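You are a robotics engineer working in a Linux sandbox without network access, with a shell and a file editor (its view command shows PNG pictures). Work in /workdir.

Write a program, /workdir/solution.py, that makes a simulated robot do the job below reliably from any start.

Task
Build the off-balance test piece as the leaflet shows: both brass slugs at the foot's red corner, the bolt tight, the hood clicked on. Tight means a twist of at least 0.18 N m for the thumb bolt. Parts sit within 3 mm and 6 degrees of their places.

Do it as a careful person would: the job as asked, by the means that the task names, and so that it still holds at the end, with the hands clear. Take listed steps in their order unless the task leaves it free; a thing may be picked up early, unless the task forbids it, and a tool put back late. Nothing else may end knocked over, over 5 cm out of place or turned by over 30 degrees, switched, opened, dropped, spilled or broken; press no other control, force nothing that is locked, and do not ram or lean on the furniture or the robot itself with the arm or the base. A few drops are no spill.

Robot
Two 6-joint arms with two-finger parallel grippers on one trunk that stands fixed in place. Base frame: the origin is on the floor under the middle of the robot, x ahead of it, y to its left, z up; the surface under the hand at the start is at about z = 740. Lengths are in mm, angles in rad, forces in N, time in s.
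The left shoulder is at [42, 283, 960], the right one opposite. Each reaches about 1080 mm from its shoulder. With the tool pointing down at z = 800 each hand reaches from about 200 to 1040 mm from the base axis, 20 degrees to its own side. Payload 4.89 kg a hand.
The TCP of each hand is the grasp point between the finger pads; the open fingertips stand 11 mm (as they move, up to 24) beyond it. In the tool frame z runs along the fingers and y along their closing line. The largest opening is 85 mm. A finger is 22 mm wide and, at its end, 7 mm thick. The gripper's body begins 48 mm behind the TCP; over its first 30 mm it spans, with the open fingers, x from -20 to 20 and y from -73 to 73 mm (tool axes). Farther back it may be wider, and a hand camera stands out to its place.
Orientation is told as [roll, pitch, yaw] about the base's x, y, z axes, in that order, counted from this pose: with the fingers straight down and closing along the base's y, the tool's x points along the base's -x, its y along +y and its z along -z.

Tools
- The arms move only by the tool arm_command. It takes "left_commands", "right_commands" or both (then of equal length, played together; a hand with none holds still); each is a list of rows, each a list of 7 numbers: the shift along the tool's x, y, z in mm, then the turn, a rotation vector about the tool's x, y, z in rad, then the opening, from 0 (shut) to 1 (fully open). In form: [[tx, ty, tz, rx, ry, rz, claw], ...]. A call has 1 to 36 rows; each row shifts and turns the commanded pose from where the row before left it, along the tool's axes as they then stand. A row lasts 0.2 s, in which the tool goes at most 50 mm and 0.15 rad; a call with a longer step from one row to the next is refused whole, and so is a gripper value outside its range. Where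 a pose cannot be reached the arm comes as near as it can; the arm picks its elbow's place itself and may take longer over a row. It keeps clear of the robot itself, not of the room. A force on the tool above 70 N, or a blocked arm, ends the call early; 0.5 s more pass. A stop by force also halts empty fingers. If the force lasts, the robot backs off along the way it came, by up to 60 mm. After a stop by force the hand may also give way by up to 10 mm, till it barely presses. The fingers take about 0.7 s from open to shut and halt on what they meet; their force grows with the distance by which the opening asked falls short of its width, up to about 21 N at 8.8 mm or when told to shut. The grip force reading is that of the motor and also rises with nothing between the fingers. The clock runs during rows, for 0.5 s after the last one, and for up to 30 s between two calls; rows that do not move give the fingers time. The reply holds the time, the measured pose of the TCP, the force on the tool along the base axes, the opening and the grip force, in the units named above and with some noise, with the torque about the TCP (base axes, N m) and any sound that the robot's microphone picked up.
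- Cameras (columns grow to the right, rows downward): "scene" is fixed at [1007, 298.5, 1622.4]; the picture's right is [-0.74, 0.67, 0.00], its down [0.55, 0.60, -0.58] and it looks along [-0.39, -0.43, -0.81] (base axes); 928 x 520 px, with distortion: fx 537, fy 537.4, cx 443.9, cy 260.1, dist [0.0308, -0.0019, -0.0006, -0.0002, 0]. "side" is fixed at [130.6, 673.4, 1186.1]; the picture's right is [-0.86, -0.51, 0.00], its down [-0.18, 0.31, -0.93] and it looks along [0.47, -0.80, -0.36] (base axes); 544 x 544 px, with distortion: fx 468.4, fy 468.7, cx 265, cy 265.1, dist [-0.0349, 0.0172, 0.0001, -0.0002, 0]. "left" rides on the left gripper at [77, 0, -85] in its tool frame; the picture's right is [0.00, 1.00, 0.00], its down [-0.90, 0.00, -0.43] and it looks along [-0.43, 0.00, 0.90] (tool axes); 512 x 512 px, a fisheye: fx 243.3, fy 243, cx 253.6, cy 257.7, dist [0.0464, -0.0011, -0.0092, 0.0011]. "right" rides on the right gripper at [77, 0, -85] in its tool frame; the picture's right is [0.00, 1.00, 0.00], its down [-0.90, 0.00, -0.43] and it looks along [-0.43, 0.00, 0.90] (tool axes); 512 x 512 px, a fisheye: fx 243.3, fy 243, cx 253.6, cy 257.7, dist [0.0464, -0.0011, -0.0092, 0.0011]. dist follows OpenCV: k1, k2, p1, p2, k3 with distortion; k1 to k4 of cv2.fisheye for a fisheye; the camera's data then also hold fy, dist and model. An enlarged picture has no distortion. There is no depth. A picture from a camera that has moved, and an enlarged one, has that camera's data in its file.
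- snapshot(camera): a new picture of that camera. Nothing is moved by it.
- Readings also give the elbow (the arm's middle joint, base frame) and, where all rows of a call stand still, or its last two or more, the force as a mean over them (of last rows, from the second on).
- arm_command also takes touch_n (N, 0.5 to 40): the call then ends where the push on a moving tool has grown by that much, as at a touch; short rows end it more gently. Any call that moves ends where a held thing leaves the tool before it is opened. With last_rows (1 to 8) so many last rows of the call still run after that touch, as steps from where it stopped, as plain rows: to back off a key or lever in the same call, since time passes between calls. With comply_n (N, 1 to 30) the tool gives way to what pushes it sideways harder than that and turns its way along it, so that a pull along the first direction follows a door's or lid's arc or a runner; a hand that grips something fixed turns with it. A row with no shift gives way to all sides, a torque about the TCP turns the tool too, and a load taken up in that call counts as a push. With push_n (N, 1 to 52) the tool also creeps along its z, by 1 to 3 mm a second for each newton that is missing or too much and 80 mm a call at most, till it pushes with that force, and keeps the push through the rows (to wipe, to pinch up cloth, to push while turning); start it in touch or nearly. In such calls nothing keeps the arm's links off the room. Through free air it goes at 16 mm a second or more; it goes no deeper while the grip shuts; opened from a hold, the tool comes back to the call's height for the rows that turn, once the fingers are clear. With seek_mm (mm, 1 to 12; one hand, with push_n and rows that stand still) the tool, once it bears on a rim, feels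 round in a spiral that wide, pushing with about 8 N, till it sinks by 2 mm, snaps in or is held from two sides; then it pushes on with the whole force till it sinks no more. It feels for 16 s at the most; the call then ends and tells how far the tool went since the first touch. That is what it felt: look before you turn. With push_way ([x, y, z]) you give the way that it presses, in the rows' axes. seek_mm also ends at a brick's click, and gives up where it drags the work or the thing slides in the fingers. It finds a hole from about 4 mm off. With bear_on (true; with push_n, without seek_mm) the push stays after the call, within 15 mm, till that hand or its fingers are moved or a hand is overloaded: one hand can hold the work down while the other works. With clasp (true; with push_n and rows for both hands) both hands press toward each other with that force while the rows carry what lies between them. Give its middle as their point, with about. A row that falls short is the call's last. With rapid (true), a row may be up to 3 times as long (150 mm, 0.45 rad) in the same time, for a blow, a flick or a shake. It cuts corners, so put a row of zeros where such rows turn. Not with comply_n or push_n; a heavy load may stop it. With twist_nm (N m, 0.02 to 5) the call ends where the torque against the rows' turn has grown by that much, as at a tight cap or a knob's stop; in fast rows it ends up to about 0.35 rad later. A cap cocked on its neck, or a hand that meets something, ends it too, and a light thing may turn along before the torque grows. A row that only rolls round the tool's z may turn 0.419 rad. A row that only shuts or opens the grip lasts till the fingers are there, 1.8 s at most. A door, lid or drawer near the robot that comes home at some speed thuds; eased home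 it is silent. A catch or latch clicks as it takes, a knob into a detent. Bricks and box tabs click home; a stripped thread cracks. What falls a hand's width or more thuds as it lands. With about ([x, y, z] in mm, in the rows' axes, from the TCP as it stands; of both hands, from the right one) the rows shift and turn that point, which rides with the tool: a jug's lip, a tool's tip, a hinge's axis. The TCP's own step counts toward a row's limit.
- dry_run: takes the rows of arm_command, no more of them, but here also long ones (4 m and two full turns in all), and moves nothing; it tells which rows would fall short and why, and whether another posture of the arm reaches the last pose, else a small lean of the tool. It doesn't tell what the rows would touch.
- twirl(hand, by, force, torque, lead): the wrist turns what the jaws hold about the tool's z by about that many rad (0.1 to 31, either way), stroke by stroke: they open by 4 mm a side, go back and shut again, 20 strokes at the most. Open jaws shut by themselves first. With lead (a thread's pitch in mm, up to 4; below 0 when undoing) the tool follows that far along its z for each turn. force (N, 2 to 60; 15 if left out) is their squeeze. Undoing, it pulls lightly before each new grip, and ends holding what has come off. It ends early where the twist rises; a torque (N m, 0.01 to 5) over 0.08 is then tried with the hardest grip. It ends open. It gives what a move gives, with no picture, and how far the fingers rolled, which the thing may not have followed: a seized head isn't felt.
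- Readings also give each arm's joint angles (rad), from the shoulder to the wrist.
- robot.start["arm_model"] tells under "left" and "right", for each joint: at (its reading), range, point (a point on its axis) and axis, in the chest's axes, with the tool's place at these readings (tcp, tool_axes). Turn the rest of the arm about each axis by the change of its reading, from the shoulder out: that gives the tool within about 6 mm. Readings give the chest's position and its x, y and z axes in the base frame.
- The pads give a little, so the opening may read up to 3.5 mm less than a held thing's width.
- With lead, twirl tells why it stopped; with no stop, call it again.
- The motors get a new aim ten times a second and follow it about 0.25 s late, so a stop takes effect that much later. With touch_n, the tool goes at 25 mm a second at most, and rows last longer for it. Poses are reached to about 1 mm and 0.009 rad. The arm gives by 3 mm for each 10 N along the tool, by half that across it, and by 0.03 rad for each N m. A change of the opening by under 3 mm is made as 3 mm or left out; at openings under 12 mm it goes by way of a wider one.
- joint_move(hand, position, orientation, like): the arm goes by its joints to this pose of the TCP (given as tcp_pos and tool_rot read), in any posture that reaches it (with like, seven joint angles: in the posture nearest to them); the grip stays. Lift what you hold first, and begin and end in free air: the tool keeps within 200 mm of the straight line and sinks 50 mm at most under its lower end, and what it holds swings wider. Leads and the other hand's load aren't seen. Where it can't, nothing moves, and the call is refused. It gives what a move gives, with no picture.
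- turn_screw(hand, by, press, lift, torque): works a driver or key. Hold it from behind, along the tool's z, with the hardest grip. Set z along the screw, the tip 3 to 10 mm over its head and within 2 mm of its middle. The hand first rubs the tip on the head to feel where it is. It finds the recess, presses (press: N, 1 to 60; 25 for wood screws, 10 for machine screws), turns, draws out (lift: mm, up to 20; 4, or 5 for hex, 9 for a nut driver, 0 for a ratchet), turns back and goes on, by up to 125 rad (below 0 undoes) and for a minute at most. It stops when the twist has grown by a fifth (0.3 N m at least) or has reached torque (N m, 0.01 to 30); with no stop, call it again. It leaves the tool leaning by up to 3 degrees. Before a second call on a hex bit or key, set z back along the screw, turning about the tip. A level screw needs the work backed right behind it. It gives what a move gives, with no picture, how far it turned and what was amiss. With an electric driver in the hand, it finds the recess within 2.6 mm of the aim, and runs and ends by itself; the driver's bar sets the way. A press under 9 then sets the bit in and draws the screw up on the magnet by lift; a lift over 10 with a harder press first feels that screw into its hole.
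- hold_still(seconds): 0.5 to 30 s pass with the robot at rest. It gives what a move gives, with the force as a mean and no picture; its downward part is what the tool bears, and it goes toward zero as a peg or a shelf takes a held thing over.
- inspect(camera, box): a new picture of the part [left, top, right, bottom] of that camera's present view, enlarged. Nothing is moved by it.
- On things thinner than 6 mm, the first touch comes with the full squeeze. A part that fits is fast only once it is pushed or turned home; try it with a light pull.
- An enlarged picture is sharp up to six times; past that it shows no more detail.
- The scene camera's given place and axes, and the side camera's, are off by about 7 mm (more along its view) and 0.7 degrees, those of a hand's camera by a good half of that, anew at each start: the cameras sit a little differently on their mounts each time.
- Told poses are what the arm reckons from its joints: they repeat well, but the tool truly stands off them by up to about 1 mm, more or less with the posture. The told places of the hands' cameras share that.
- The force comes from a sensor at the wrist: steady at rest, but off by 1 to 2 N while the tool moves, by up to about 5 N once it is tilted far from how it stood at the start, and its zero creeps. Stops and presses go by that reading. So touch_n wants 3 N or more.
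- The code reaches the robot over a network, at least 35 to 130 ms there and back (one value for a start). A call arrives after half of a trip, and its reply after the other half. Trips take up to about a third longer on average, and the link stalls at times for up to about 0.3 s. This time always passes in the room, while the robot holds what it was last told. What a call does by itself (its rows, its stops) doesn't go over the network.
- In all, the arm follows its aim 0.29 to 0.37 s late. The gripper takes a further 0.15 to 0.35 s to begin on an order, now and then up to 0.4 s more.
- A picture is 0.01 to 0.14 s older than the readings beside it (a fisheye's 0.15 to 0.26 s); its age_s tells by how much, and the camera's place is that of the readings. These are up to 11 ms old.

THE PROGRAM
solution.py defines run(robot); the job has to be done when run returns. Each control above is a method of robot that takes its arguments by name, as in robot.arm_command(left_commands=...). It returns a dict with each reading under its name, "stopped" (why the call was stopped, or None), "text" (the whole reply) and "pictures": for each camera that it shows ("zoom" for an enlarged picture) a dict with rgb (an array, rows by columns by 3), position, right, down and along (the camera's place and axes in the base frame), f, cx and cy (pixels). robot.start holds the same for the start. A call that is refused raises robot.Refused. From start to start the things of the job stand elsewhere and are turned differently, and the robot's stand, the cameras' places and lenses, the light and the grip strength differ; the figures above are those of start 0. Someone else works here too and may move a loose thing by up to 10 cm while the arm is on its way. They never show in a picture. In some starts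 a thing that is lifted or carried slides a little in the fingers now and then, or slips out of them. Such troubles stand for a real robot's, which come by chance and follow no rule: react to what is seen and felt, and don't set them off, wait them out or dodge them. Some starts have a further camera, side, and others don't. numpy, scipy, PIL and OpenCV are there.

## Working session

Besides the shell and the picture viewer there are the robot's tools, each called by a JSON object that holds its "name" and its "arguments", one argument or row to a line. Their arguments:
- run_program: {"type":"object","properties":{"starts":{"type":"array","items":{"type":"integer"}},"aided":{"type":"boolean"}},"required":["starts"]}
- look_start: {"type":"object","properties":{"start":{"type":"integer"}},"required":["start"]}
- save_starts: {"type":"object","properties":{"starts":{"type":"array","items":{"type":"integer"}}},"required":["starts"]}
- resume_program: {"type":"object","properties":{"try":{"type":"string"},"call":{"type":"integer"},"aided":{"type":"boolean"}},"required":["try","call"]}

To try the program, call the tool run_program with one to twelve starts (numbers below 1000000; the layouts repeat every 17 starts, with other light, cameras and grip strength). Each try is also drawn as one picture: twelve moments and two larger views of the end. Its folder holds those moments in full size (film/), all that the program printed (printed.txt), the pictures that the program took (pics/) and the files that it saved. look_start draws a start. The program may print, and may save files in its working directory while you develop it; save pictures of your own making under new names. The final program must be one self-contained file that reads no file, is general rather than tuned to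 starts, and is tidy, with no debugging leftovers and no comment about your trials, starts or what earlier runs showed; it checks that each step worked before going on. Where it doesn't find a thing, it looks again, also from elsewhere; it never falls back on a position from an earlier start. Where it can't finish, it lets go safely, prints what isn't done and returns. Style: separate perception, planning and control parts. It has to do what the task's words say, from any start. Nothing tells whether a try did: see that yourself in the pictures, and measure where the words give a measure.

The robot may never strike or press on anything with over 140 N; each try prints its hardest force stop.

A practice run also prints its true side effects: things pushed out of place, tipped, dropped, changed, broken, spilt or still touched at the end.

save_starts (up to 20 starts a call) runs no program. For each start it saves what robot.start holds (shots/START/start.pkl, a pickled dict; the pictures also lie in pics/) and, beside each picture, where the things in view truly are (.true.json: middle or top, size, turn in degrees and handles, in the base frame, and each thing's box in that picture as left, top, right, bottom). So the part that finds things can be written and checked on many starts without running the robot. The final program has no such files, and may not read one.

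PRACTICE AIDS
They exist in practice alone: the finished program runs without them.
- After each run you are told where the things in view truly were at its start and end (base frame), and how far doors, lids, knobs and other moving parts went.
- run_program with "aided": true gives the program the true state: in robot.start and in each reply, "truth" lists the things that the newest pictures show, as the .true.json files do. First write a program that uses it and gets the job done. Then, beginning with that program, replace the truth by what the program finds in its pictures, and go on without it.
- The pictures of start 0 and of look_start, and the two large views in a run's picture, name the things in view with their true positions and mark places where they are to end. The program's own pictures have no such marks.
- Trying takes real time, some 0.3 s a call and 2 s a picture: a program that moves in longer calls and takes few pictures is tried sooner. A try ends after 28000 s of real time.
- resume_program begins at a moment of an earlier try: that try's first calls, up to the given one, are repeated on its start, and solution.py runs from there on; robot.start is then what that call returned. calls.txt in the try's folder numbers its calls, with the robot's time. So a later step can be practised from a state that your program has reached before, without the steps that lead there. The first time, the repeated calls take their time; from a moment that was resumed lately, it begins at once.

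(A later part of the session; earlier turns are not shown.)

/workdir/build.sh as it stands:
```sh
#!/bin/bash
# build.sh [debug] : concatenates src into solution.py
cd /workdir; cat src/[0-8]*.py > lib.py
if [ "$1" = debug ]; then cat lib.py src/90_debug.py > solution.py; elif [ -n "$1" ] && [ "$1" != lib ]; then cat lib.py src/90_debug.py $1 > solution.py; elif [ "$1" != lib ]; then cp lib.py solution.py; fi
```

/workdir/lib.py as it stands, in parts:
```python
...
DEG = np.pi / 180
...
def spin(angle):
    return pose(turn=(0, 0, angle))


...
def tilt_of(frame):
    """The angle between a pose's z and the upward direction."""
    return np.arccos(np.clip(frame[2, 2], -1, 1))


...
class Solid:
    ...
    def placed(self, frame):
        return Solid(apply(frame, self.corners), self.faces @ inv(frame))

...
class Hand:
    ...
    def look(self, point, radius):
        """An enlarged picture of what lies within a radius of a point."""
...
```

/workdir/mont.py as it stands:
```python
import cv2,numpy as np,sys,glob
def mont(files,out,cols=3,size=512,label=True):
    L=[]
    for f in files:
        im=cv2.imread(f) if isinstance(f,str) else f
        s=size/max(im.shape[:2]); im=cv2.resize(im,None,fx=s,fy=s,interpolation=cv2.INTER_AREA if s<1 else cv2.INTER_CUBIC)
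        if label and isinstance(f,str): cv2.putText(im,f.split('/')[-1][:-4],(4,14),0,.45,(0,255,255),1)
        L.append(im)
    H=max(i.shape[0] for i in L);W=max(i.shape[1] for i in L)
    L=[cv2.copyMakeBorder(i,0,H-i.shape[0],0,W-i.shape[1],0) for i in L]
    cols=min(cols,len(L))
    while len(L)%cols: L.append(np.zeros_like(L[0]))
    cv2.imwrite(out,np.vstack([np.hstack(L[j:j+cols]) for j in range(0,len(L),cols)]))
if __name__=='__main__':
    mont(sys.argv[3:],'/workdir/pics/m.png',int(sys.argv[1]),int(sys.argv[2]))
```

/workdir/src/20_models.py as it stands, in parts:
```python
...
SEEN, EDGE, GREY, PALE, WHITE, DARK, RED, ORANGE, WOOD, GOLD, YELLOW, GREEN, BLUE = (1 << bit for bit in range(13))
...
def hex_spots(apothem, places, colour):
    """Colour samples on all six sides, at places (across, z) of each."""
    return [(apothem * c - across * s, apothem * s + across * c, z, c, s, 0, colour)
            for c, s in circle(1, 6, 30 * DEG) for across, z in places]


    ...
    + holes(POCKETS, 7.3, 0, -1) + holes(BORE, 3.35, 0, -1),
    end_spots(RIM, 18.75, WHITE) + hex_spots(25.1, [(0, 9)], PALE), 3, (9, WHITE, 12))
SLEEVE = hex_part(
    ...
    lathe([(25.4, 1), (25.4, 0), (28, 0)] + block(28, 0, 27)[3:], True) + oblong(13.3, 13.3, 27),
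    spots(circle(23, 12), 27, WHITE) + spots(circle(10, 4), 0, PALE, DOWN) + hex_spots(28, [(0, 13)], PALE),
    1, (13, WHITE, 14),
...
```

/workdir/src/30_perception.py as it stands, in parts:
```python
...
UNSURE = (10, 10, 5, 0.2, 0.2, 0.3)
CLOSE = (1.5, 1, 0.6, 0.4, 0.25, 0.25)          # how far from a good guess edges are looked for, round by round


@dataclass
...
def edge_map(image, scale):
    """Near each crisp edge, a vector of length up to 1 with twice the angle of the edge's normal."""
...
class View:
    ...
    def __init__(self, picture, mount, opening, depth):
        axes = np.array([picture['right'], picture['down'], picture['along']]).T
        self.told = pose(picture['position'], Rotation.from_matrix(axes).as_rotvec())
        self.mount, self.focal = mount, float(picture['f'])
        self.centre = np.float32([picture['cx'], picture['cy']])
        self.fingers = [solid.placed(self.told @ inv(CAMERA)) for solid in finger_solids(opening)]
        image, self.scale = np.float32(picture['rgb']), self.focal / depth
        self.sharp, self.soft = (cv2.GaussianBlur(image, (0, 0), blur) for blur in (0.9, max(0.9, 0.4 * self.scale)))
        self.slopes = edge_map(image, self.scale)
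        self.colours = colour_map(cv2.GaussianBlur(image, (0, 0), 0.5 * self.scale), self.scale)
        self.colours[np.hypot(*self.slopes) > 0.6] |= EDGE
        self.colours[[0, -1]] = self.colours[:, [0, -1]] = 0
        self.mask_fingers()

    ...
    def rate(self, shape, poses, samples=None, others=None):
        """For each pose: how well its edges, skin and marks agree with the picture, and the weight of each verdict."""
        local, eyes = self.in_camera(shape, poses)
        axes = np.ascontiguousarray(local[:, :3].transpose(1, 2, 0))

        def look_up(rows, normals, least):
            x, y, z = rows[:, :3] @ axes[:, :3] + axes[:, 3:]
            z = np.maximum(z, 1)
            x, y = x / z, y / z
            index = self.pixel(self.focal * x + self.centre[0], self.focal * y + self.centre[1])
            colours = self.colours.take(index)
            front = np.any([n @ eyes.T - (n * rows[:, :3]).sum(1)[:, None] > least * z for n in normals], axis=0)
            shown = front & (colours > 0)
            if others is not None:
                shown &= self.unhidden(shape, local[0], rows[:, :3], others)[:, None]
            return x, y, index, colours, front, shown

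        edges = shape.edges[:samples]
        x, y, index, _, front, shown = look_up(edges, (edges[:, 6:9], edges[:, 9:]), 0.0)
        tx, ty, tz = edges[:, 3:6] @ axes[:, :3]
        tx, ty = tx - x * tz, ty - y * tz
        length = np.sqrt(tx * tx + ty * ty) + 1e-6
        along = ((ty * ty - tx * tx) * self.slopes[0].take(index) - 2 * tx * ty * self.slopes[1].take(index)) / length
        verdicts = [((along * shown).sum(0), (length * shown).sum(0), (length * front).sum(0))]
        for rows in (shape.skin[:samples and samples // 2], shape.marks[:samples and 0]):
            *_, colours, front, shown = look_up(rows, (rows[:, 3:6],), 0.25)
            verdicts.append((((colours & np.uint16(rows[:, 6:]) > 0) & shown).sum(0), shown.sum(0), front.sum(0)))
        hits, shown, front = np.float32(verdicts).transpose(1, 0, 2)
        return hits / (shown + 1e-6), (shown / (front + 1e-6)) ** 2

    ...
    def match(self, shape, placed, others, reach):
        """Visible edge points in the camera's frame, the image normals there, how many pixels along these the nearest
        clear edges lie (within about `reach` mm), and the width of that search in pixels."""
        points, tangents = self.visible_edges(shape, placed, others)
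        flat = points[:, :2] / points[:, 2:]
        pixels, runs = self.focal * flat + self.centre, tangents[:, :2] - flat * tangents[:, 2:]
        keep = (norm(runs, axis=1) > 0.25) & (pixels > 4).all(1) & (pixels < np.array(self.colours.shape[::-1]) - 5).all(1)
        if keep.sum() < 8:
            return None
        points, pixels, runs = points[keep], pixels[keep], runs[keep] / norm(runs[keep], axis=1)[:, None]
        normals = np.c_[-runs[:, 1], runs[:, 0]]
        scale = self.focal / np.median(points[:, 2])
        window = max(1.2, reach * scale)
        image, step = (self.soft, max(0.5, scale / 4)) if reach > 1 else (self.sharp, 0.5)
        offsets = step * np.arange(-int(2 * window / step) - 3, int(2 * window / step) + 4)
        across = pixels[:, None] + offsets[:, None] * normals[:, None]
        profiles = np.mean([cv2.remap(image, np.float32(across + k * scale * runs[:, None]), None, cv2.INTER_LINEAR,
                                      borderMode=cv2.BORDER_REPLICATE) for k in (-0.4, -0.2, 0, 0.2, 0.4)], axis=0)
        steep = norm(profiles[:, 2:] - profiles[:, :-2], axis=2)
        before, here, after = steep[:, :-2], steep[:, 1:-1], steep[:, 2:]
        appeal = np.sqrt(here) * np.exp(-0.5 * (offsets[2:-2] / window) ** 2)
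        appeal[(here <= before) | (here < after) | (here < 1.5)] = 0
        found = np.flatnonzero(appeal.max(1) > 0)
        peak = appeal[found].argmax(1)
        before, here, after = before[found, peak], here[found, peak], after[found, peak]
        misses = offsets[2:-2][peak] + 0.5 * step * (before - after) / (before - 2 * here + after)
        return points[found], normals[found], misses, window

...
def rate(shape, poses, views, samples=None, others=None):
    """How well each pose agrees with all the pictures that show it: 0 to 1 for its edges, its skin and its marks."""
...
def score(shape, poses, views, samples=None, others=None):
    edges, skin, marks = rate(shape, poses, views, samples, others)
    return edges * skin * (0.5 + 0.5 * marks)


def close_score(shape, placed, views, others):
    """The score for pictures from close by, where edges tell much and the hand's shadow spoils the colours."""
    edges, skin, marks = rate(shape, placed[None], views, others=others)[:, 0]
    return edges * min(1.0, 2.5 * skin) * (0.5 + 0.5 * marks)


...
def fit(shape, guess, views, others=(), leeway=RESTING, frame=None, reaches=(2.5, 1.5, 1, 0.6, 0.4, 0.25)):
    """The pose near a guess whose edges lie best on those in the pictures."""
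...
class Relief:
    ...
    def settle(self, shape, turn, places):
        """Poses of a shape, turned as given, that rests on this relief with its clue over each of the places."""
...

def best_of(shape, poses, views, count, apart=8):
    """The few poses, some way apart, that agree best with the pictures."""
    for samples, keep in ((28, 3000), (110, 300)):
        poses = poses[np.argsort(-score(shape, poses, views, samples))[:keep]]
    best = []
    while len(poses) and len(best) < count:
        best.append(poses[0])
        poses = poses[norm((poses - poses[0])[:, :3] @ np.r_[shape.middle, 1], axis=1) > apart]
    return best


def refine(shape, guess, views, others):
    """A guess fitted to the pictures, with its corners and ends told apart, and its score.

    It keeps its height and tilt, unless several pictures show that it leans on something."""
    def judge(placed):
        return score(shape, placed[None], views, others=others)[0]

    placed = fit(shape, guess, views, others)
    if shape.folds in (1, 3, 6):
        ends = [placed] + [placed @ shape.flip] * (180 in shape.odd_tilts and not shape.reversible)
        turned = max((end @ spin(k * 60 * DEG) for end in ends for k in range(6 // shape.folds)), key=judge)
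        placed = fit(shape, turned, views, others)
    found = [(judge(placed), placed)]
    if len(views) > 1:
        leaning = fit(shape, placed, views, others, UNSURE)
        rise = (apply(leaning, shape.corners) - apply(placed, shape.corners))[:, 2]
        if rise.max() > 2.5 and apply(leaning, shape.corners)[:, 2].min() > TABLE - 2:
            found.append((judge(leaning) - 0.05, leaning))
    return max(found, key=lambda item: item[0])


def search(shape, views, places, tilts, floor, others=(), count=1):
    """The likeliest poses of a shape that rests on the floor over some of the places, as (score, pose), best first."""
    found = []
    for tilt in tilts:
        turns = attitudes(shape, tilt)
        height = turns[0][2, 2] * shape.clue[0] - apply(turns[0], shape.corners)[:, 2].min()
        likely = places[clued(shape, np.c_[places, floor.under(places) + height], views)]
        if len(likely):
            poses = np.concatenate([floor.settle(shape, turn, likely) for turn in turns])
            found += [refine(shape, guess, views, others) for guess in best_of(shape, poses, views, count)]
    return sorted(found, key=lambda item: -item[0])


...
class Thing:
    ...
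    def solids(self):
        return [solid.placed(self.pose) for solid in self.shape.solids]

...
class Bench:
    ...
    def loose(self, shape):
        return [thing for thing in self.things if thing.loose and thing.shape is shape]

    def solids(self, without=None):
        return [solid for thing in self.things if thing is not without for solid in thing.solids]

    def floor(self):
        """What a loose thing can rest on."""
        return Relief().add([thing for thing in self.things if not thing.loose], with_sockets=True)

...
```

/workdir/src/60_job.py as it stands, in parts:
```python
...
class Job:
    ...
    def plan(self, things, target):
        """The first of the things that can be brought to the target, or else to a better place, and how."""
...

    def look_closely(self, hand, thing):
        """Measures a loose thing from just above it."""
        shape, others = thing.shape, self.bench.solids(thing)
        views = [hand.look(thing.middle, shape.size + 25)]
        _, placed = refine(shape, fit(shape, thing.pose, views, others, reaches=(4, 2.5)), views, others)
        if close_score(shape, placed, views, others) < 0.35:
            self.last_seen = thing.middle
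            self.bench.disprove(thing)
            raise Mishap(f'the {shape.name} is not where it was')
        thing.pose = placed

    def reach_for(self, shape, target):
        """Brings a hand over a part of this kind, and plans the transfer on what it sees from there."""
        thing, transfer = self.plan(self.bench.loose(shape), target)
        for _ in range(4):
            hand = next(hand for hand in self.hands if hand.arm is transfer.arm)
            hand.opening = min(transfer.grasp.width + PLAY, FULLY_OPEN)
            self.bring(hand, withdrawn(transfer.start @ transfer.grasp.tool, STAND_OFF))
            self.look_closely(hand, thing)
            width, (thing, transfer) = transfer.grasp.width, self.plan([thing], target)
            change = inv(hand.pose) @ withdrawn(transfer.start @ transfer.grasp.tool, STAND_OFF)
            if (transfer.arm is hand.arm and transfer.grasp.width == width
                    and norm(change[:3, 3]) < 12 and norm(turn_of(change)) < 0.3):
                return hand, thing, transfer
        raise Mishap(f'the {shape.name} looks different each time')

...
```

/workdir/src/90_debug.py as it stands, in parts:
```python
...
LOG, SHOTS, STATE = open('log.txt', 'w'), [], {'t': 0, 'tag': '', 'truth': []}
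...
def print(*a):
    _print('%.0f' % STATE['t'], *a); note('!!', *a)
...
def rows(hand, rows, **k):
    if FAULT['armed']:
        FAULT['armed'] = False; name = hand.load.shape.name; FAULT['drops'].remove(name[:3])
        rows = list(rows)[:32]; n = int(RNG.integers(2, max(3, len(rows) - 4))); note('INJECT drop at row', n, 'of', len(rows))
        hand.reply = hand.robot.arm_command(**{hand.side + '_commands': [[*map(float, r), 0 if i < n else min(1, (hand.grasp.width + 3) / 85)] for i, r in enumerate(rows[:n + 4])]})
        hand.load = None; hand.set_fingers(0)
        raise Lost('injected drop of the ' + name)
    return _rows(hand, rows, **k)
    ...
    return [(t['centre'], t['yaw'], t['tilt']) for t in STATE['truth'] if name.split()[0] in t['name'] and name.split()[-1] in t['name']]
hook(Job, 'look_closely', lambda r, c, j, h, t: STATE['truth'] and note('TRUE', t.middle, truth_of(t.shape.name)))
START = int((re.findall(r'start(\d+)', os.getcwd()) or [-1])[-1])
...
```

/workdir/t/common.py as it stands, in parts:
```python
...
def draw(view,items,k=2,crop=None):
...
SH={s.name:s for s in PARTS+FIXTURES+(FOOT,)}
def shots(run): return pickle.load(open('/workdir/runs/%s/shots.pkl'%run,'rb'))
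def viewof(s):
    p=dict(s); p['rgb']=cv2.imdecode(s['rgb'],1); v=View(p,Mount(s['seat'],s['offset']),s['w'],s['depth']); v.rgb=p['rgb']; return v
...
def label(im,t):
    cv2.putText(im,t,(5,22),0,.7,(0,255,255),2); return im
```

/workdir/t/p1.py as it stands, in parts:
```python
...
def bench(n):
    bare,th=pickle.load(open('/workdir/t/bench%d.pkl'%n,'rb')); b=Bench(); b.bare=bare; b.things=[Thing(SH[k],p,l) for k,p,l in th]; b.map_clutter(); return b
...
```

```bash
cd /workdir && cp -r src src_014 && python3 - <<'EOF'
import re
p='src/30_perception.py'; s=open(p).read()
s=s.replace("""        self.sharp, self.soft = (cv2.GaussianBlur(image, (0, 0), blur) for blur in (0.9, max(0.9, 0.4 * self.scale)))
        self.slopes = edge_map(image, self.scale)
""","""        self.sharp, self.soft = (np.uint16(cv2.GaussianBlur(image, (0, 0), blur) * FINE)
                                 for blur in (0.9, max(0.9, 0.4 * self.scale)))
        self.slopes = edge_map(image, self.scale)
""")
s=s.replace("""        steep = norm(profiles[:, 2:] - profiles[:, :-2], axis=2)
""","""        steep = norm(profiles[:, 2:] - profiles[:, :-2], axis=2) / FINE
""")
s=s.replace("""CLOSE = (1.5, 1, 0.6, 0.4, 0.25, 0.25)          # how far from a good guess edges are looked for, round by round
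""","""CLOSE = (1.5, 1, 0.6, 0.4, 0.25, 0.25)          # how far from a good guess edges are looked for, round by round
FINE = 256                                      # steps to a grey level in blurred pictures
""")
s=s.replace('''def best_of(shape, poses, views, count, apart=8):
    """The few poses, some way apart, that agree best with the pictures."""
    for samples, keep in ((28, 3000), (110, 300)):
        poses = poses[np.argsort(-score(shape, poses, views, samples))[:keep]]
    best = []
''','''def best_of(shape, batches, views, count, apart=8):
    """The few poses, some way apart, that agree best with the pictures."""
    poses, ratings = np.zeros((0, 4, 4)), np.zeros(0)
    for batch in batches:
        poses, ratings = np.concatenate([poses, batch]), np.r_[ratings, score(shape, batch, views, 28)]
        keep = np.argsort(-ratings)[:3000]
        poses, ratings = poses[keep], ratings[keep]
    poses, best = poses[np.argsort(-score(shape, poses, views, 110))[:300]], []
''')
s=s.replace('''            poses = np.concatenate([floor.settle(shape, turn, likely) for turn in turns])
            found += [refine(shape, guess, views, others) for guess in best_of(shape, poses, views, count)]
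''','''            groups = np.array_split(turns, min(len(turns), 1 + len(turns) * len(likely) // 30000))
            batches = (np.concatenate([floor.settle(shape, turn, likely) for turn in group]) for group in groups)
            found += [refine(shape, guess, views, others) for guess in best_of(shape, batches, views, count)]
''')
open(p,'w').write(s)
EOF
./build.sh lib; cd t && python3 m1.py 014_start45; cat ../runs/014_start45/log.txt | grep -v '^ *[0-9.]*     [lr] ' | tail -60 | cut -c1-220
```

```text
import now 81 peak 81 cpu 0.6
shots now 93 peak 119 cpu 0.6
views now 238 peak 246 cpu 2.4
spot now 246 peak 246 cpu 5.4
sight now 246 peak 246 cpu 7.1
cal now 246 peak 246 cpu 7.4
  rack now 253 peak 281 cpu 10.2
  bolt stand now 268 peak 281 cpu 12.0
  sleeve now 268 peak 281 cpu 15.4
  carrier now 268 peak 281 cpu 18.9
  hood now 270 peak 281 cpu 22.0
  keeper now 270 peak 281 cpu 25.4
  end plate now 270 peak 281 cpu 30.1
  bolt now 270 peak 281 cpu 32.1
  brass slug now 270 peak 281 cpu 34.6
  green slug now 270 peak 281 cpu 37.4
  aluminium slug now 265 peak 296 cpu 42.7
stock now 265 peak 296 cpu 42.7
  hood now 270 peak 296 cpu 94.3
  bolt now 270 peak 296 cpu 107.3
  aluminium slug now 250 peak 296 cpu 130.8
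fallen now 259 peak 296 cpu 130.9
plan now 259 peak 296 cpu 131.0
table now 270 peak 296 cpu 134.4
plan now 270 peak 296 cpu 134.5
table now 261 peak 302 cpu 138.0
plan now 261 peak 302 cpu 138.2
table now 253 peak 302 cpu 142.0
1033.4 REFINE hood 0.76 [ 23.6 -10.4  -0.   62.9 142.6  90. ] tilt 90.0
1033.4 TRUE [458.9 -71.2 768. ] [([459.0, -71.0, 768.0], -114.0, 90)]
1033.4 PLAN hood [458.9 -71.2 768. ] right table [460. -70. 740.] w 64.66323014923807 tilts 45 45 q7 [-61.1 -14.2]
1033.4 !! the hood looks different each time
1033.4 PLAN hood [458.9 -71.2 768. ] right table [460. -70. 740.] w 64.66323014923807 tilts 45 45 q7 [-61.1 -14.2]
1047.5   shot 101 look_closely
1047.5 REFINE hood 0.51 [-23.4  11.4   0.    0.1  -0.1 177.7] tilt 90.0
1047.5 TRUE [458.4 -70.3 768. ] [([459.0, -71.0, 768.0], -114.0, 90)]
1047.5 PLAN hood [458.4 -70.3 768. ] right table [460. -70. 740.] w 64.66323014923807 tilts 60 30 q7 [-20.9   3.9]
1057.2   shot 102 look_closely
1057.2 REFINE hood 0.74 [  23.7  -10.3   -0.    -0.1    0.1 -180. ] tilt 90.0
1057.2 TRUE [458.6 -71.2 768. ] [([459.0, -71.0, 768.0], -114.0, 90)]
1057.2 PLAN hood [458.6 -71.2 768. ] right table [460. -70. 740.] w 64.66323014923807 tilts 45 45 q7 [-61.3 -14.2]
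1066.8   shot 103 look_closely
1066.8 REFINE hood 0.51 [ -23.5   10.4    0.    -0.1    0.1 -179.7] tilt 90.0
1066.8 TRUE [459.  -70.9 768. ] [([459.0, -71.0, 768.0], -114.0, 90)]
1066.8 PLAN hood [459.  -70.9 768. ] right table [460. -70. 740.] w 64.66323014923807 tilts 60 30 q7 [-19.5   3.9]
1076.3   shot 104 look_closely
1076.3 REFINE hood 0.76 [ 23.7 -10.4  -0.   63.  142.6 -90. ] tilt 90.0
1076.3 TRUE [459.  -71.1 767.9] [([459.0, -71.0, 768.0], -114.0, 90)]
1076.3 PLAN hood [459.  -71.1 767.9] right table [460. -70. 740.] w 64.66323014923807 tilts 45 45 q7 [-61.1 -14.2]
1076.3 !! the hood looks different each time
1076.3 PLAN hood [459.  -71.1 767.9] right table [460. -70. 740.] w 64.66323014923807 tilts 45 45 q7 [-61.1 -14.2]
1090.4   shot 105 look_closely
1090.4 REFINE hood 0.50 [ -23.6   10.4    0.   -36.4  -82.1 -155.6] tilt 90.0
1090.4 TRUE [458.9 -71.1 767.9] [([459.0, -71.0, 768.0], -114.0, 90)]
1090.4 PLAN hood [458.9 -71.1 767.9] right table [460. -70. 740.] w 64.66323014923807 tilts 60 30 q7 [-19.4   3.9]
1100.1   shot 106 look_closely
1100.1 REFINE hood 0.73 [  23.7  -10.4   -0.   -36.4  -82.2 -155.8] tilt 90.0
1100.1 TRUE [458.6 -70.9 767.9] [([459.0, -71.0, 768.0], -114.0, 90)]
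1100.1 PLAN hood [458.6 -70.9 767.9] right table [460. -70. 740.] w 64.66323014923807 tilts 45 45 q7 [-61.1 -14.2]
1109.7   shot 107 look_closely
1109.7 REFINE hood 0.52 [ -23.5   10.4    0.    -0.1    0.1 -179.6] tilt 90.0
1109.7 TRUE [458.9 -70.8 767.9] [([459.0, -71.0, 768.0], -114.0, 90)]
1109.7 PLAN hood [458.9 -70.8 767.9] right table [460. -70. 740.] w 64.66323014923807 tilts 60 30 q7 [-19.4   3.9]
1118.9   shot 108 look_closely
1118.9 REFINE hood 0.76 [ 23.6 -10.4  -0.  -36.3 -82.4 155.8] tilt 90.0
1118.9 TRUE [458.7 -71.  767.9] [([459.0, -71.0, 768.0], -114.0, 90)]
1118.9 PLAN hood [458.7 -71.  767.9] right table [460. -70. 740.] w 64.66323014923807 tilts 45 45 q7 [-61.2 -14.2]
1118.9 !! the hood looks different each time
1118.9 PLAN hood [458.7 -71.  767.9] right table [460. -70. 740.] w 64.66323014923807 tilts 45 45 q7 [-61.2 -14.2]
1133.3   shot 109 look_closely
1133.3 REFINE hood 0.54 [ -23.5   10.4    0.    36.4   82.2 -155.6] tilt 90.0
1133.3 TRUE [459.1 -70.7 767.9] [([459.0, -71.0, 768.0], -114.0, 90)]
1133.3 PLAN hood [459.1 -70.7 767.9] right table [460. -70. 740.] w 64.66323014923807 tilts 60 30 q7 [-19.5   3.9]
1142.9   shot 110 look_closely
1142.9 REFINE hood 0.71 [  23.6  -10.4   -0.   -62.9 -142.6   89.9] tilt 90.0
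1142.9 TRUE [458.7 -71.  767.9] [([459.0, -71.0, 768.0], -114.0, 90)]
1142.9 PLAN hood [458.7 -71.  767.9] right table [460. -70. 740.] w 64.66323014923807 tilts 45 45 q7 [-61.2 -14.2]
1152.5   shot 111 look_closely
1152.5 REFINE hood 0.51 [ -23.6   10.4    0.   -62.9 -142.5  -90. ] tilt 90.0
1152.5 TRUE [459.  -70.8 767.9] [([459.0, -71.0, 768.0], -114.0, 90)]
1152.5 PLAN hood [459.  -70.8 767.9] right table [460. -70. 740.] w 64.66323014923807 tilts 60 30 q7 [-19.5   3.9]
1162.2   shot 112 look_closely
1162.2 REFINE hood 0.75 [  23.6  -10.5   -0.   -72.6 -164.7   -0.1] tilt 90.0
1162.2 TRUE [458.7 -71.1 767.9] [([459.0, -71.0, 768.0], -114.0, 90)]
1162.2 PLAN hood [458.7 -71.1 767.9] right table [460. -70. 740.] w 64.66323014923807 tilts 45 45 q7 [-61.2 -14.2]
1162.2 !! the hood looks different each time
1162.2 !! Stopped: the hood could not be put in.
1171.4 !! Not done: hood clicked on.
```

```bash
cd /workdir/t && cat > f1.py <<'EOF'
from common import *
S=shots(sys.argv[1]); ims=[]
for i in map(int,sys.argv[3:]):
    s=S[i]; v=viewof(s); sh=SH[sys.argv[2]]
    T=[p for n,p,l in s['things'] if n==sh.name][0]
    o=[so.placed(p) for n,p,l in s['things'] if n!=sh.name for so in SH[n].solids]
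    p=fit(sh,fit(sh,T,[v],o,reaches=(4,2.5)),[v],o)
    for e in (p,p@sh.flip):
        c=[e@spin(k*60*DEG) for k in range(6//sh.folds)]
        c=max(c,key=lambda q:score(sh,q[None],[v],others=o)[0]); c=fit(sh,c,[v],o)
        print(i,'z',c[:3,2],rate(sh,c[None],[v],others=o)[:,0],'%.2f %.2f'%(score(sh,c[None],[v],others=o)[0],close_score(sh,c,[v],o)))
        ims.append(label(draw(v,[(sh,c)],1),str(i)))
cv2.imwrite('/workdir/pics/m.png',np.vstack([np.hstack(ims[k:k+4]) for k in range(0,len(ims)-3,4)]))
EOF
python3 f1.py 014_start45 hood 79 80 81 82
```

```text
79 z [ 0.12  0.23 -0.97] [0.38 0.98 1.  ] 0.37 0.38
79 z [-0.11 -0.23  0.97] [0.34 0.54 0.58] 0.14 0.27
80 z [ 0.12  0.23 -0.97] [0.  0.5 1. ] 0.00 0.00
80 z [-0.12 -0.23  0.97] [0.  0.5 1. ] 0.00 0.00
81 z [-0.91  0.4   0.  ] [0.75 0.1  1.  ] 0.07 0.18
81 z [ 0.92 -0.4  -0.  ] [0.47 0.4  1.  ] 0.19 0.47
82 z [ 0.91 -0.4  -0.  ] [0.59 0.28 0.46] 0.12 0.30
82 z [-0.91  0.4   0.  ] [0.74 0.43 1.  ] 0.32 0.74
```

View /workdir/pics/m.png

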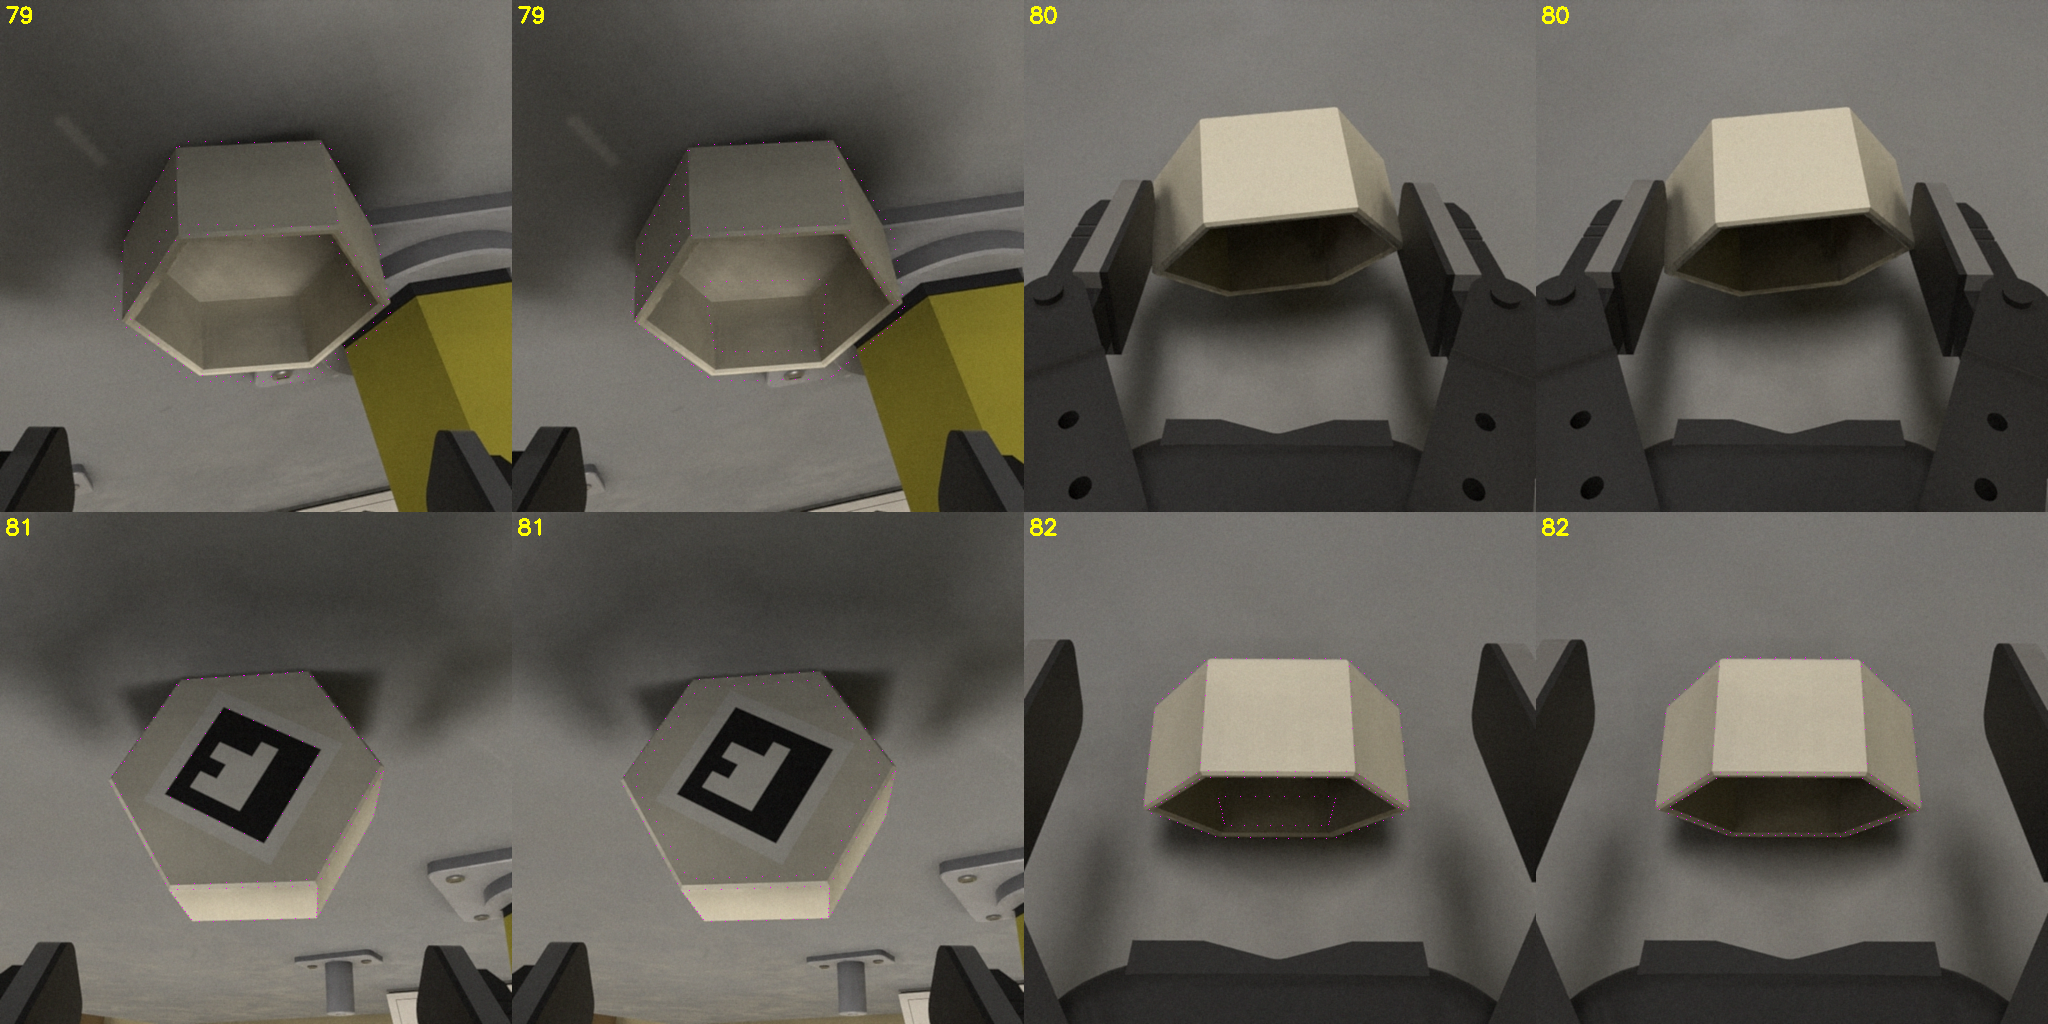

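```bash
cd /workdir && python3 - <<'EOF'
p='src/30_perception.py'; s=open(p).read()
s=s.replace("""            verdicts.append((((colours & np.uint16(rows[:, 6:]) > 0) & shown).sum(0), shown.sum(0), front.sum(0)))
""","""            wanted = np.uint16(rows[:, 6:])
            if (wanted == WHITE).any():     # white only looks white where the light falls on it from above
                wanted = np.where((wanted == WHITE) & (rows[:, 3:6] @ poses[:, 2, :3].T < 0.7), PALE, wanted)
            verdicts.append((((colours & wanted > 0) & shown).sum(0), shown.sum(0), front.sum(0)))
""")
s=s.replace("""        ends = [placed] + [placed @ shape.flip] * (180 in shape.odd_tilts and not shape.reversible)
        turned = max((end @ spin(k * 60 * DEG) for end in ends for k in range(6 // shape.folds)), key=judge)
        placed = fit(shape, turned, views, others)
""","""        kept, flipped = (max((end @ spin(k * 60 * DEG) for k in range(6 // shape.folds)), key=judge)
                         for end in (placed, placed @ shape.flip))
        wrong_end = 180 in shape.odd_tilts and judge(flipped) > 1.05 * judge(kept)
        placed = fit(shape, flipped if wrong_end else kept, views, others)
""")
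open(p,'w').write(s)
p='src/60_job.py'; s=open(p).read()
s=s.replace('''    def look_closely(self, hand, thing):
        """Measures a loose thing from just above it."""
        shape, others = thing.shape, self.bench.solids(thing)
        views = [hand.look(thing.middle, shape.size + 25)]
        _, placed = refine(shape, fit(shape, thing.pose, views, others, reaches=(4, 2.5)), views, others)
        if close_score(shape, placed, views, others) < 0.35:
''','''    def look_closely(self, hand, thing, views):
        """Measures a loose thing from just above it. The earlier views help to tell which way round it is."""
        shape, others = thing.shape, self.bench.solids(thing)
        views.append(view := hand.look(thing.middle, shape.size + 25))
        _, placed = refine(shape, fit(shape, thing.pose, [view], others, reaches=(4, 2.5)), views, others)
        placed = fit(shape, placed, [view], others, reaches=CLOSE)
        if close_score(shape, placed, [view], others) < 0.35:
''')
s=s.replace('''        thing, transfer = self.plan(self.bench.loose(shape), target)
        for _ in range(4):''','''        (thing, transfer), views = self.plan(self.bench.loose(shape), target), []
        for _ in range(4):''')
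s=s.replace("self.look_closely(hand, thing)\n","self.look_closely(hand, thing, views)\n")
open(p,'w').write(s)
p='src/20_models.py'; s=open(p).read()
s=s.replace("hex_spots(25.1, [(0, 9)], PALE), 3","hex_spots(25.1, [(0, 9)], WHITE), 3").replace("hex_spots(28, [(0, 13)], PALE),","hex_spots(28, [(0, 13)], WHITE),")
open(p,'w').write(s)
p='src/90_debug.py'; s=open(p).read()
s=s.replace("lambda r, c, j, h, t: STATE['truth']","lambda r, c, j, h, t, v: STATE['truth']")
open(p,'w').write(s)
EOF
./build.sh lib; cd t; python3 f1.py 014_start45 hood 77 79 81 82 83 84
cat > f2.py <<'EOF'
# ends margin over all close looks of hex parts in given runs
from common import *
import collections
R=collections.defaultdict(list)
for d in sys.argv[1:]:
    try: S=shots(d.split('/')[-1])
    except Exception: continue
    log=open(d+'/log.txt').read().split('\n')
    for k,l in enumerate(log):
        if 'REFINE' in l and any(n in l for n in ('carrier','keeper','end plate','hood')):
            name=[n for n in ('carrier','keeper','end plate','hood') if n in l][0]
            i=[int(x.split()[2]) for x in log[k-3:k] if ' shot ' in x]
            if not i: continue
            s=S[i[-1]]; v=viewof(s); sh=SH[name]
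            T=[p for n,p,l in s['things'] if n==sh.name][0]
            o=[so.placed(p) for n,p,l in s['things'] if n!=sh.name for so in SH[n].solids]
            p=fit(sh,fit(sh,T,[v],o,reaches=(4,2.5)),[v],o)
            sc=[max(score(sh,(e@spin(k*60*DEG))[None],[v],others=o)[0] for k in range(6//sh.folds)) for e in (p,p@sh.flip)]
            R[name].append('%s:%d t%.0f %.2f/%.2f'%(d[-2:],i[-1],tilt_of(p)/DEG,*sc))
for n in R: print(n,' | '.join(R[n]))
EOF
python3 f2.py ../runs/014_start*
```

```text
carrier 34:31 t0 0.68/0.40 | 39:31 t0 0.32/0.32 | 39:33 t0 0.68/0.52 | 41:31 t0 0.65/0.50 | 42:31 t0 0.66/0.55 | 43:35 t0 0.63/0.52 | 44:33 t0 0.64/0.34 | 45:31 t0 0.67/0.51 | 47:34 t0 0.66/0.53 | 48:30 t0 0.62/0.62 | 48:31 t180 0.70/0.70 | 48:32 t0 0.63/0.63 | 48:33 t180 0.69/0.69 | 48:35 t90 0.41/0.67 | 48:36 t90 0.64/0.33 | 48:38 t0 0.63/0.63 | 50:32 t0 0.63/0.48 | 52:31 t0 0.66/0.61
keeper 34:43 t0 0.53/0.32 | 39:45 t0 0.60/0.35 | 41:43 t0 0.64/0.37 | 42:43 t0 0.61/0.34 | 43:49 t0 0.67/0.39 | 44:45 t0 0.64/0.37 | 45:49 t0 0.62/0.35 | 47:46 t0 0.62/0.36 | 48:50 t0 0.65/0.37 | 50:44 t0 0.62/0.37 | 52:43 t0 0.52/0.30
end plate 34:60 t0 0.54/0.29 | 34:64 t0 0.54/0.29 | 39:51 t0 0.58/0.31 | 41:49 t0 0.56/0.30 | 42:49 t0 0.57/0.30 | 43:55 t0 0.54/0.29 | 44:51 t180 0.07/0.07 | 44:55 t0 0.58/0.31 | 45:55 t0 0.54/0.28 | 47:52 t0 0.60/0.32 | 48:56 t0 0.58/0.31 | 50:50 t0 0.57/0.30 | 52:49 t0 0.56/0.29
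hood 34:77 t0 0.72/0.25 | 39:58 t0 0.60/0.13 | 41:56 t0 0.66/0.22 | 42:58 t0 0.35/0.12 | 43:62 t0 0.60/0.25 | 44:71 t0 0.62/0.26 | 45:75 t0 0.74/0.14 | 45:79 t165 0.38/0.10 | 45:81 t90 0.74/0.19 | 45:82 t90 0.12/0.33 | 45:83 t90 0.77/0.21 | 45:84 t90 0.13/0.32 | 45:85 t90 0.74/0.21 | 45:86 t90 0.14/0.35 | 45:87 t90 0.78/0.22 | 45:88 t90 0.13/0.30 | 45:89 t90 0.77/0.21 | 45:90 t90 0.13/0.31 | 45:91 t90 0.76/0.21 | 45:92 t90 0.13/0.36 | 45:93 t90 0.77/0.22 | 45:94 t90 0.13/0.37 | 45:95 t90 0.74/0.21 | 45:96 t90 0.14/0.43 | 45:97 t90 0.76/0.21 | 45:98 t90 0.13/0.37 | 45:99 t90 0.76/0.22 | 45:100 t90 0.13/0.34 | 45:101 t90 0.77/0.22 | 45:102 t90 0.13/0.37 | 45:103 t90 0.74/0.21 | 45:104 t90 0.13/0.38 | 45:105 t90 0.74/0.21 | 45:106 t90 0.13/0.35 | 45:107 t90 0.75/0.22 | 45:108 t90 0.13/0.36 | 45:109 t90 0.78/0.22 | 45:110 t90 0.13/0.38 | 45:111 t90 0.75/0.21 | 45:112 t90 0.13/0.36 | 47:59 t0 0.67/0.13 | 48:68 t0 0.65/0.14 | 50:57 t0 0.72/0.14 | 52:58 t0 0.69/0.19Traceback (most recent call last):
  File "/workdir/t/f1.py", line 5, in <module>
    T=[p for n,p,l in s['things'] if n==sh.name][0]
      ~~~~~~~~~~~~~~~~~~~~~~~~~~~~~~~~~~~~~~~~~~^^^
IndexError: list index out of range
```

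```bash
cd /workdir/t; python3 f1.py 014_start48 carrier 30 35 36 38; grep -v '^ *[0-9.]*     [lr] ' ../runs/014_start48/log.txt | sed -n '/STEP carrier/,/STEP green/p' | cut -c1-200
```

```text
30 z [ 0. -0.  1.] [0.64 0.98 1.  ] 0.62 0.64
30 z [-0.  0. -1.] [0.64 0.98 1.  ] 0.62 0.64
35 z [ 0.86  0.51 -0.  ] [0.69 0.98 0.21] 0.41 0.42
35 z [-0.86 -0.5   0.  ] [0.69 0.98 1.  ] 0.67 0.69
36 z [-0.86 -0.51 -0.  ] [0.65 0.98 1.  ] 0.64 0.65
36 z [0.86 0.51 0.  ] [0.65 0.98 0.05] 0.33 0.34
38 z [ 0. -0.  1.] [0.64 0.98 1.  ] 0.63 0.64
38 z [-0.  0. -1.] [0.64 0.98 1.  ] 0.63 0.64
 204.1 ==== STEP carrier
 204.1 PLAN carrier [842.2 -48.  758.3] right final w 50.2 tilts 0 0 q7 [-30.5 -41.8]
 216.1   shot 30 look_closely
 216.1 REFINE carrier 0.64 [   0.1    0.    36.6   50.3 -172.8   -0. ] tilt 180.0
 216.1 TRUE [842.2 -48.6 758.3] [([842.0, -48.0, 759.0], 46.0, 0)]
 216.1 PLAN carrier [842.2 -48.6 758.3] right table [ 524.2 -119.2  765.1] w 57.965967026638424 tilts 45 45 q7 [-115.3   11.4]
 225.3   shot 31 look_closely
 225.3 REFINE carrier 0.72 [  0.1   0.  -36.6 -49.8 173.    0. ] tilt 0.0
 225.3 TRUE [841.6 -48.5 758.3] [([842.0, -48.0, 759.0], 46.0, 0)]
 225.3 PLAN carrier [841.6 -48.5 758.3] right final w 50.2 tilts 0 0 q7 [29.6 18.2]
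 231.9   shot 32 look_closely
 231.9 REFINE carrier 0.64 [   0.1    0.1   36.6   50.1 -172.9   -0. ] tilt 180.0
 231.9 TRUE [842.2 -48.3 758.3] [([842.0, -48.0, 759.0], 46.0, 0)]
 231.9 PLAN carrier [842.2 -48.3 758.3] right table [ 524.2 -119.2  765.1] w 57.965967026638424 tilts 45 45 q7 [-115.4   11.4]
 242.8   shot 33 look_closely
 242.8 REFINE carrier 0.70 [ 0.2  0.   0.   0.  -0.   0. ] tilt 180.0
 242.8 TRUE [841.8 -48.5 758.3] [([842.0, -48.0, 759.0], 46.0, 0)]
 242.8 PLAN carrier [841.8 -48.5 758.3] right table [ 524.2 -119.2  765.1] w 57.965967026638424 tilts 45 45 q7 [-115.4   11.4]
 261.4   shot 34 hover
 261.4 INHAND carrier [ 0.3  0.2 -0.3  0.1  0.2  0.1] edges 0.61
 261.4 GOAL [0. 0. 0. 0. 0. 0.]
 265.3 LOWER True [-0.4  0.2 -0.6 -0.1  0.1  0.2]
 268.1 PLAN carrier [ 540.  -110.   765.1] right table [ 540. -110.  740.] w 57.965967026638424 tilts 45 45 q7 [ 5.7 11.4]
 277.0   shot 35 look_closely
 277.0 REFINE carrier 0.69 [ 31.4  18.5   0.  -45.6  77.4 155.6] tilt 90.0
 277.0 TRUE [ 540.1 -108.8  765.1] [([540.0, -109.0, 765.0], 120.0, 90)]
 277.0 PLAN carrier [ 540.1 -108.8  765.1] right table [ 540. -110.  740.] w 57.965967026638424 tilts 45 45 q7 [ 11.7 -10.4]
 286.4   shot 36 look_closely
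 286.4 REFINE carrier 0.65 [-0.2  0.1 -0.   0.  -0.   0.3] tilt 90.0
 286.4 TRUE [ 538.2 -109.6  765.1] [([540.0, -109.0, 765.0], 120.0, 90)]
 286.4 PLAN carrier [ 538.2 -109.6  765.1] right table [ 540. -110.  740.] w 57.965967026638424 tilts 45 45 q7 [ 11.9 -10.4]
 301.2   shot 37 hover
 301.2 INHAND carrier [0.  0.4 2.9 0.2 1.6 0.3] edges 0.75
 301.2 GOAL [0. 0. 0. 0. 0. 0.]
 305.0 LOWER True [ 0.6  0.2  0.2 -0.1 -0.  -0. ]
 307.8 PLAN carrier [ 540.  -110.   758.3] right final w 50.2 tilts 0 0 q7 [10.7 18.2]
 311.7   shot 38 look_closely
 311.7 REFINE carrier 0.64 [ 0.1  0.1  0.   0.   0.  -0.2] tilt 0.0
 311.7 TRUE [ 540.8 -109.7  758.3] [([541.0, -110.0, 759.0], 150.0, 0)]
 311.7 PLAN carrier [ 540.8 -109.7  758.3] right final w 50.2 tilts 0 0 q7 [10.8 18.2]
 320.7   shot 39 hover
 320.7 INHAND carrier [ 0.3 -0.3  0.  -0.1  0.2 -0.1] edges 0.69
 320.7 GOAL [ 0.1 -0.   0.  -0.   0.  -0.2]
 325.8 LOWER True [ 0.2  0.1  0.6  0.1 -0.5 -0.1]
 328.2   shot 40 confirm
 328.2 SITS True carrier 0.64 [ 64.  98. 100.] [ 0.1  0.4  0.4 -0.1  0.1 -0.4]
 328.2 ==== STEP green slug
```

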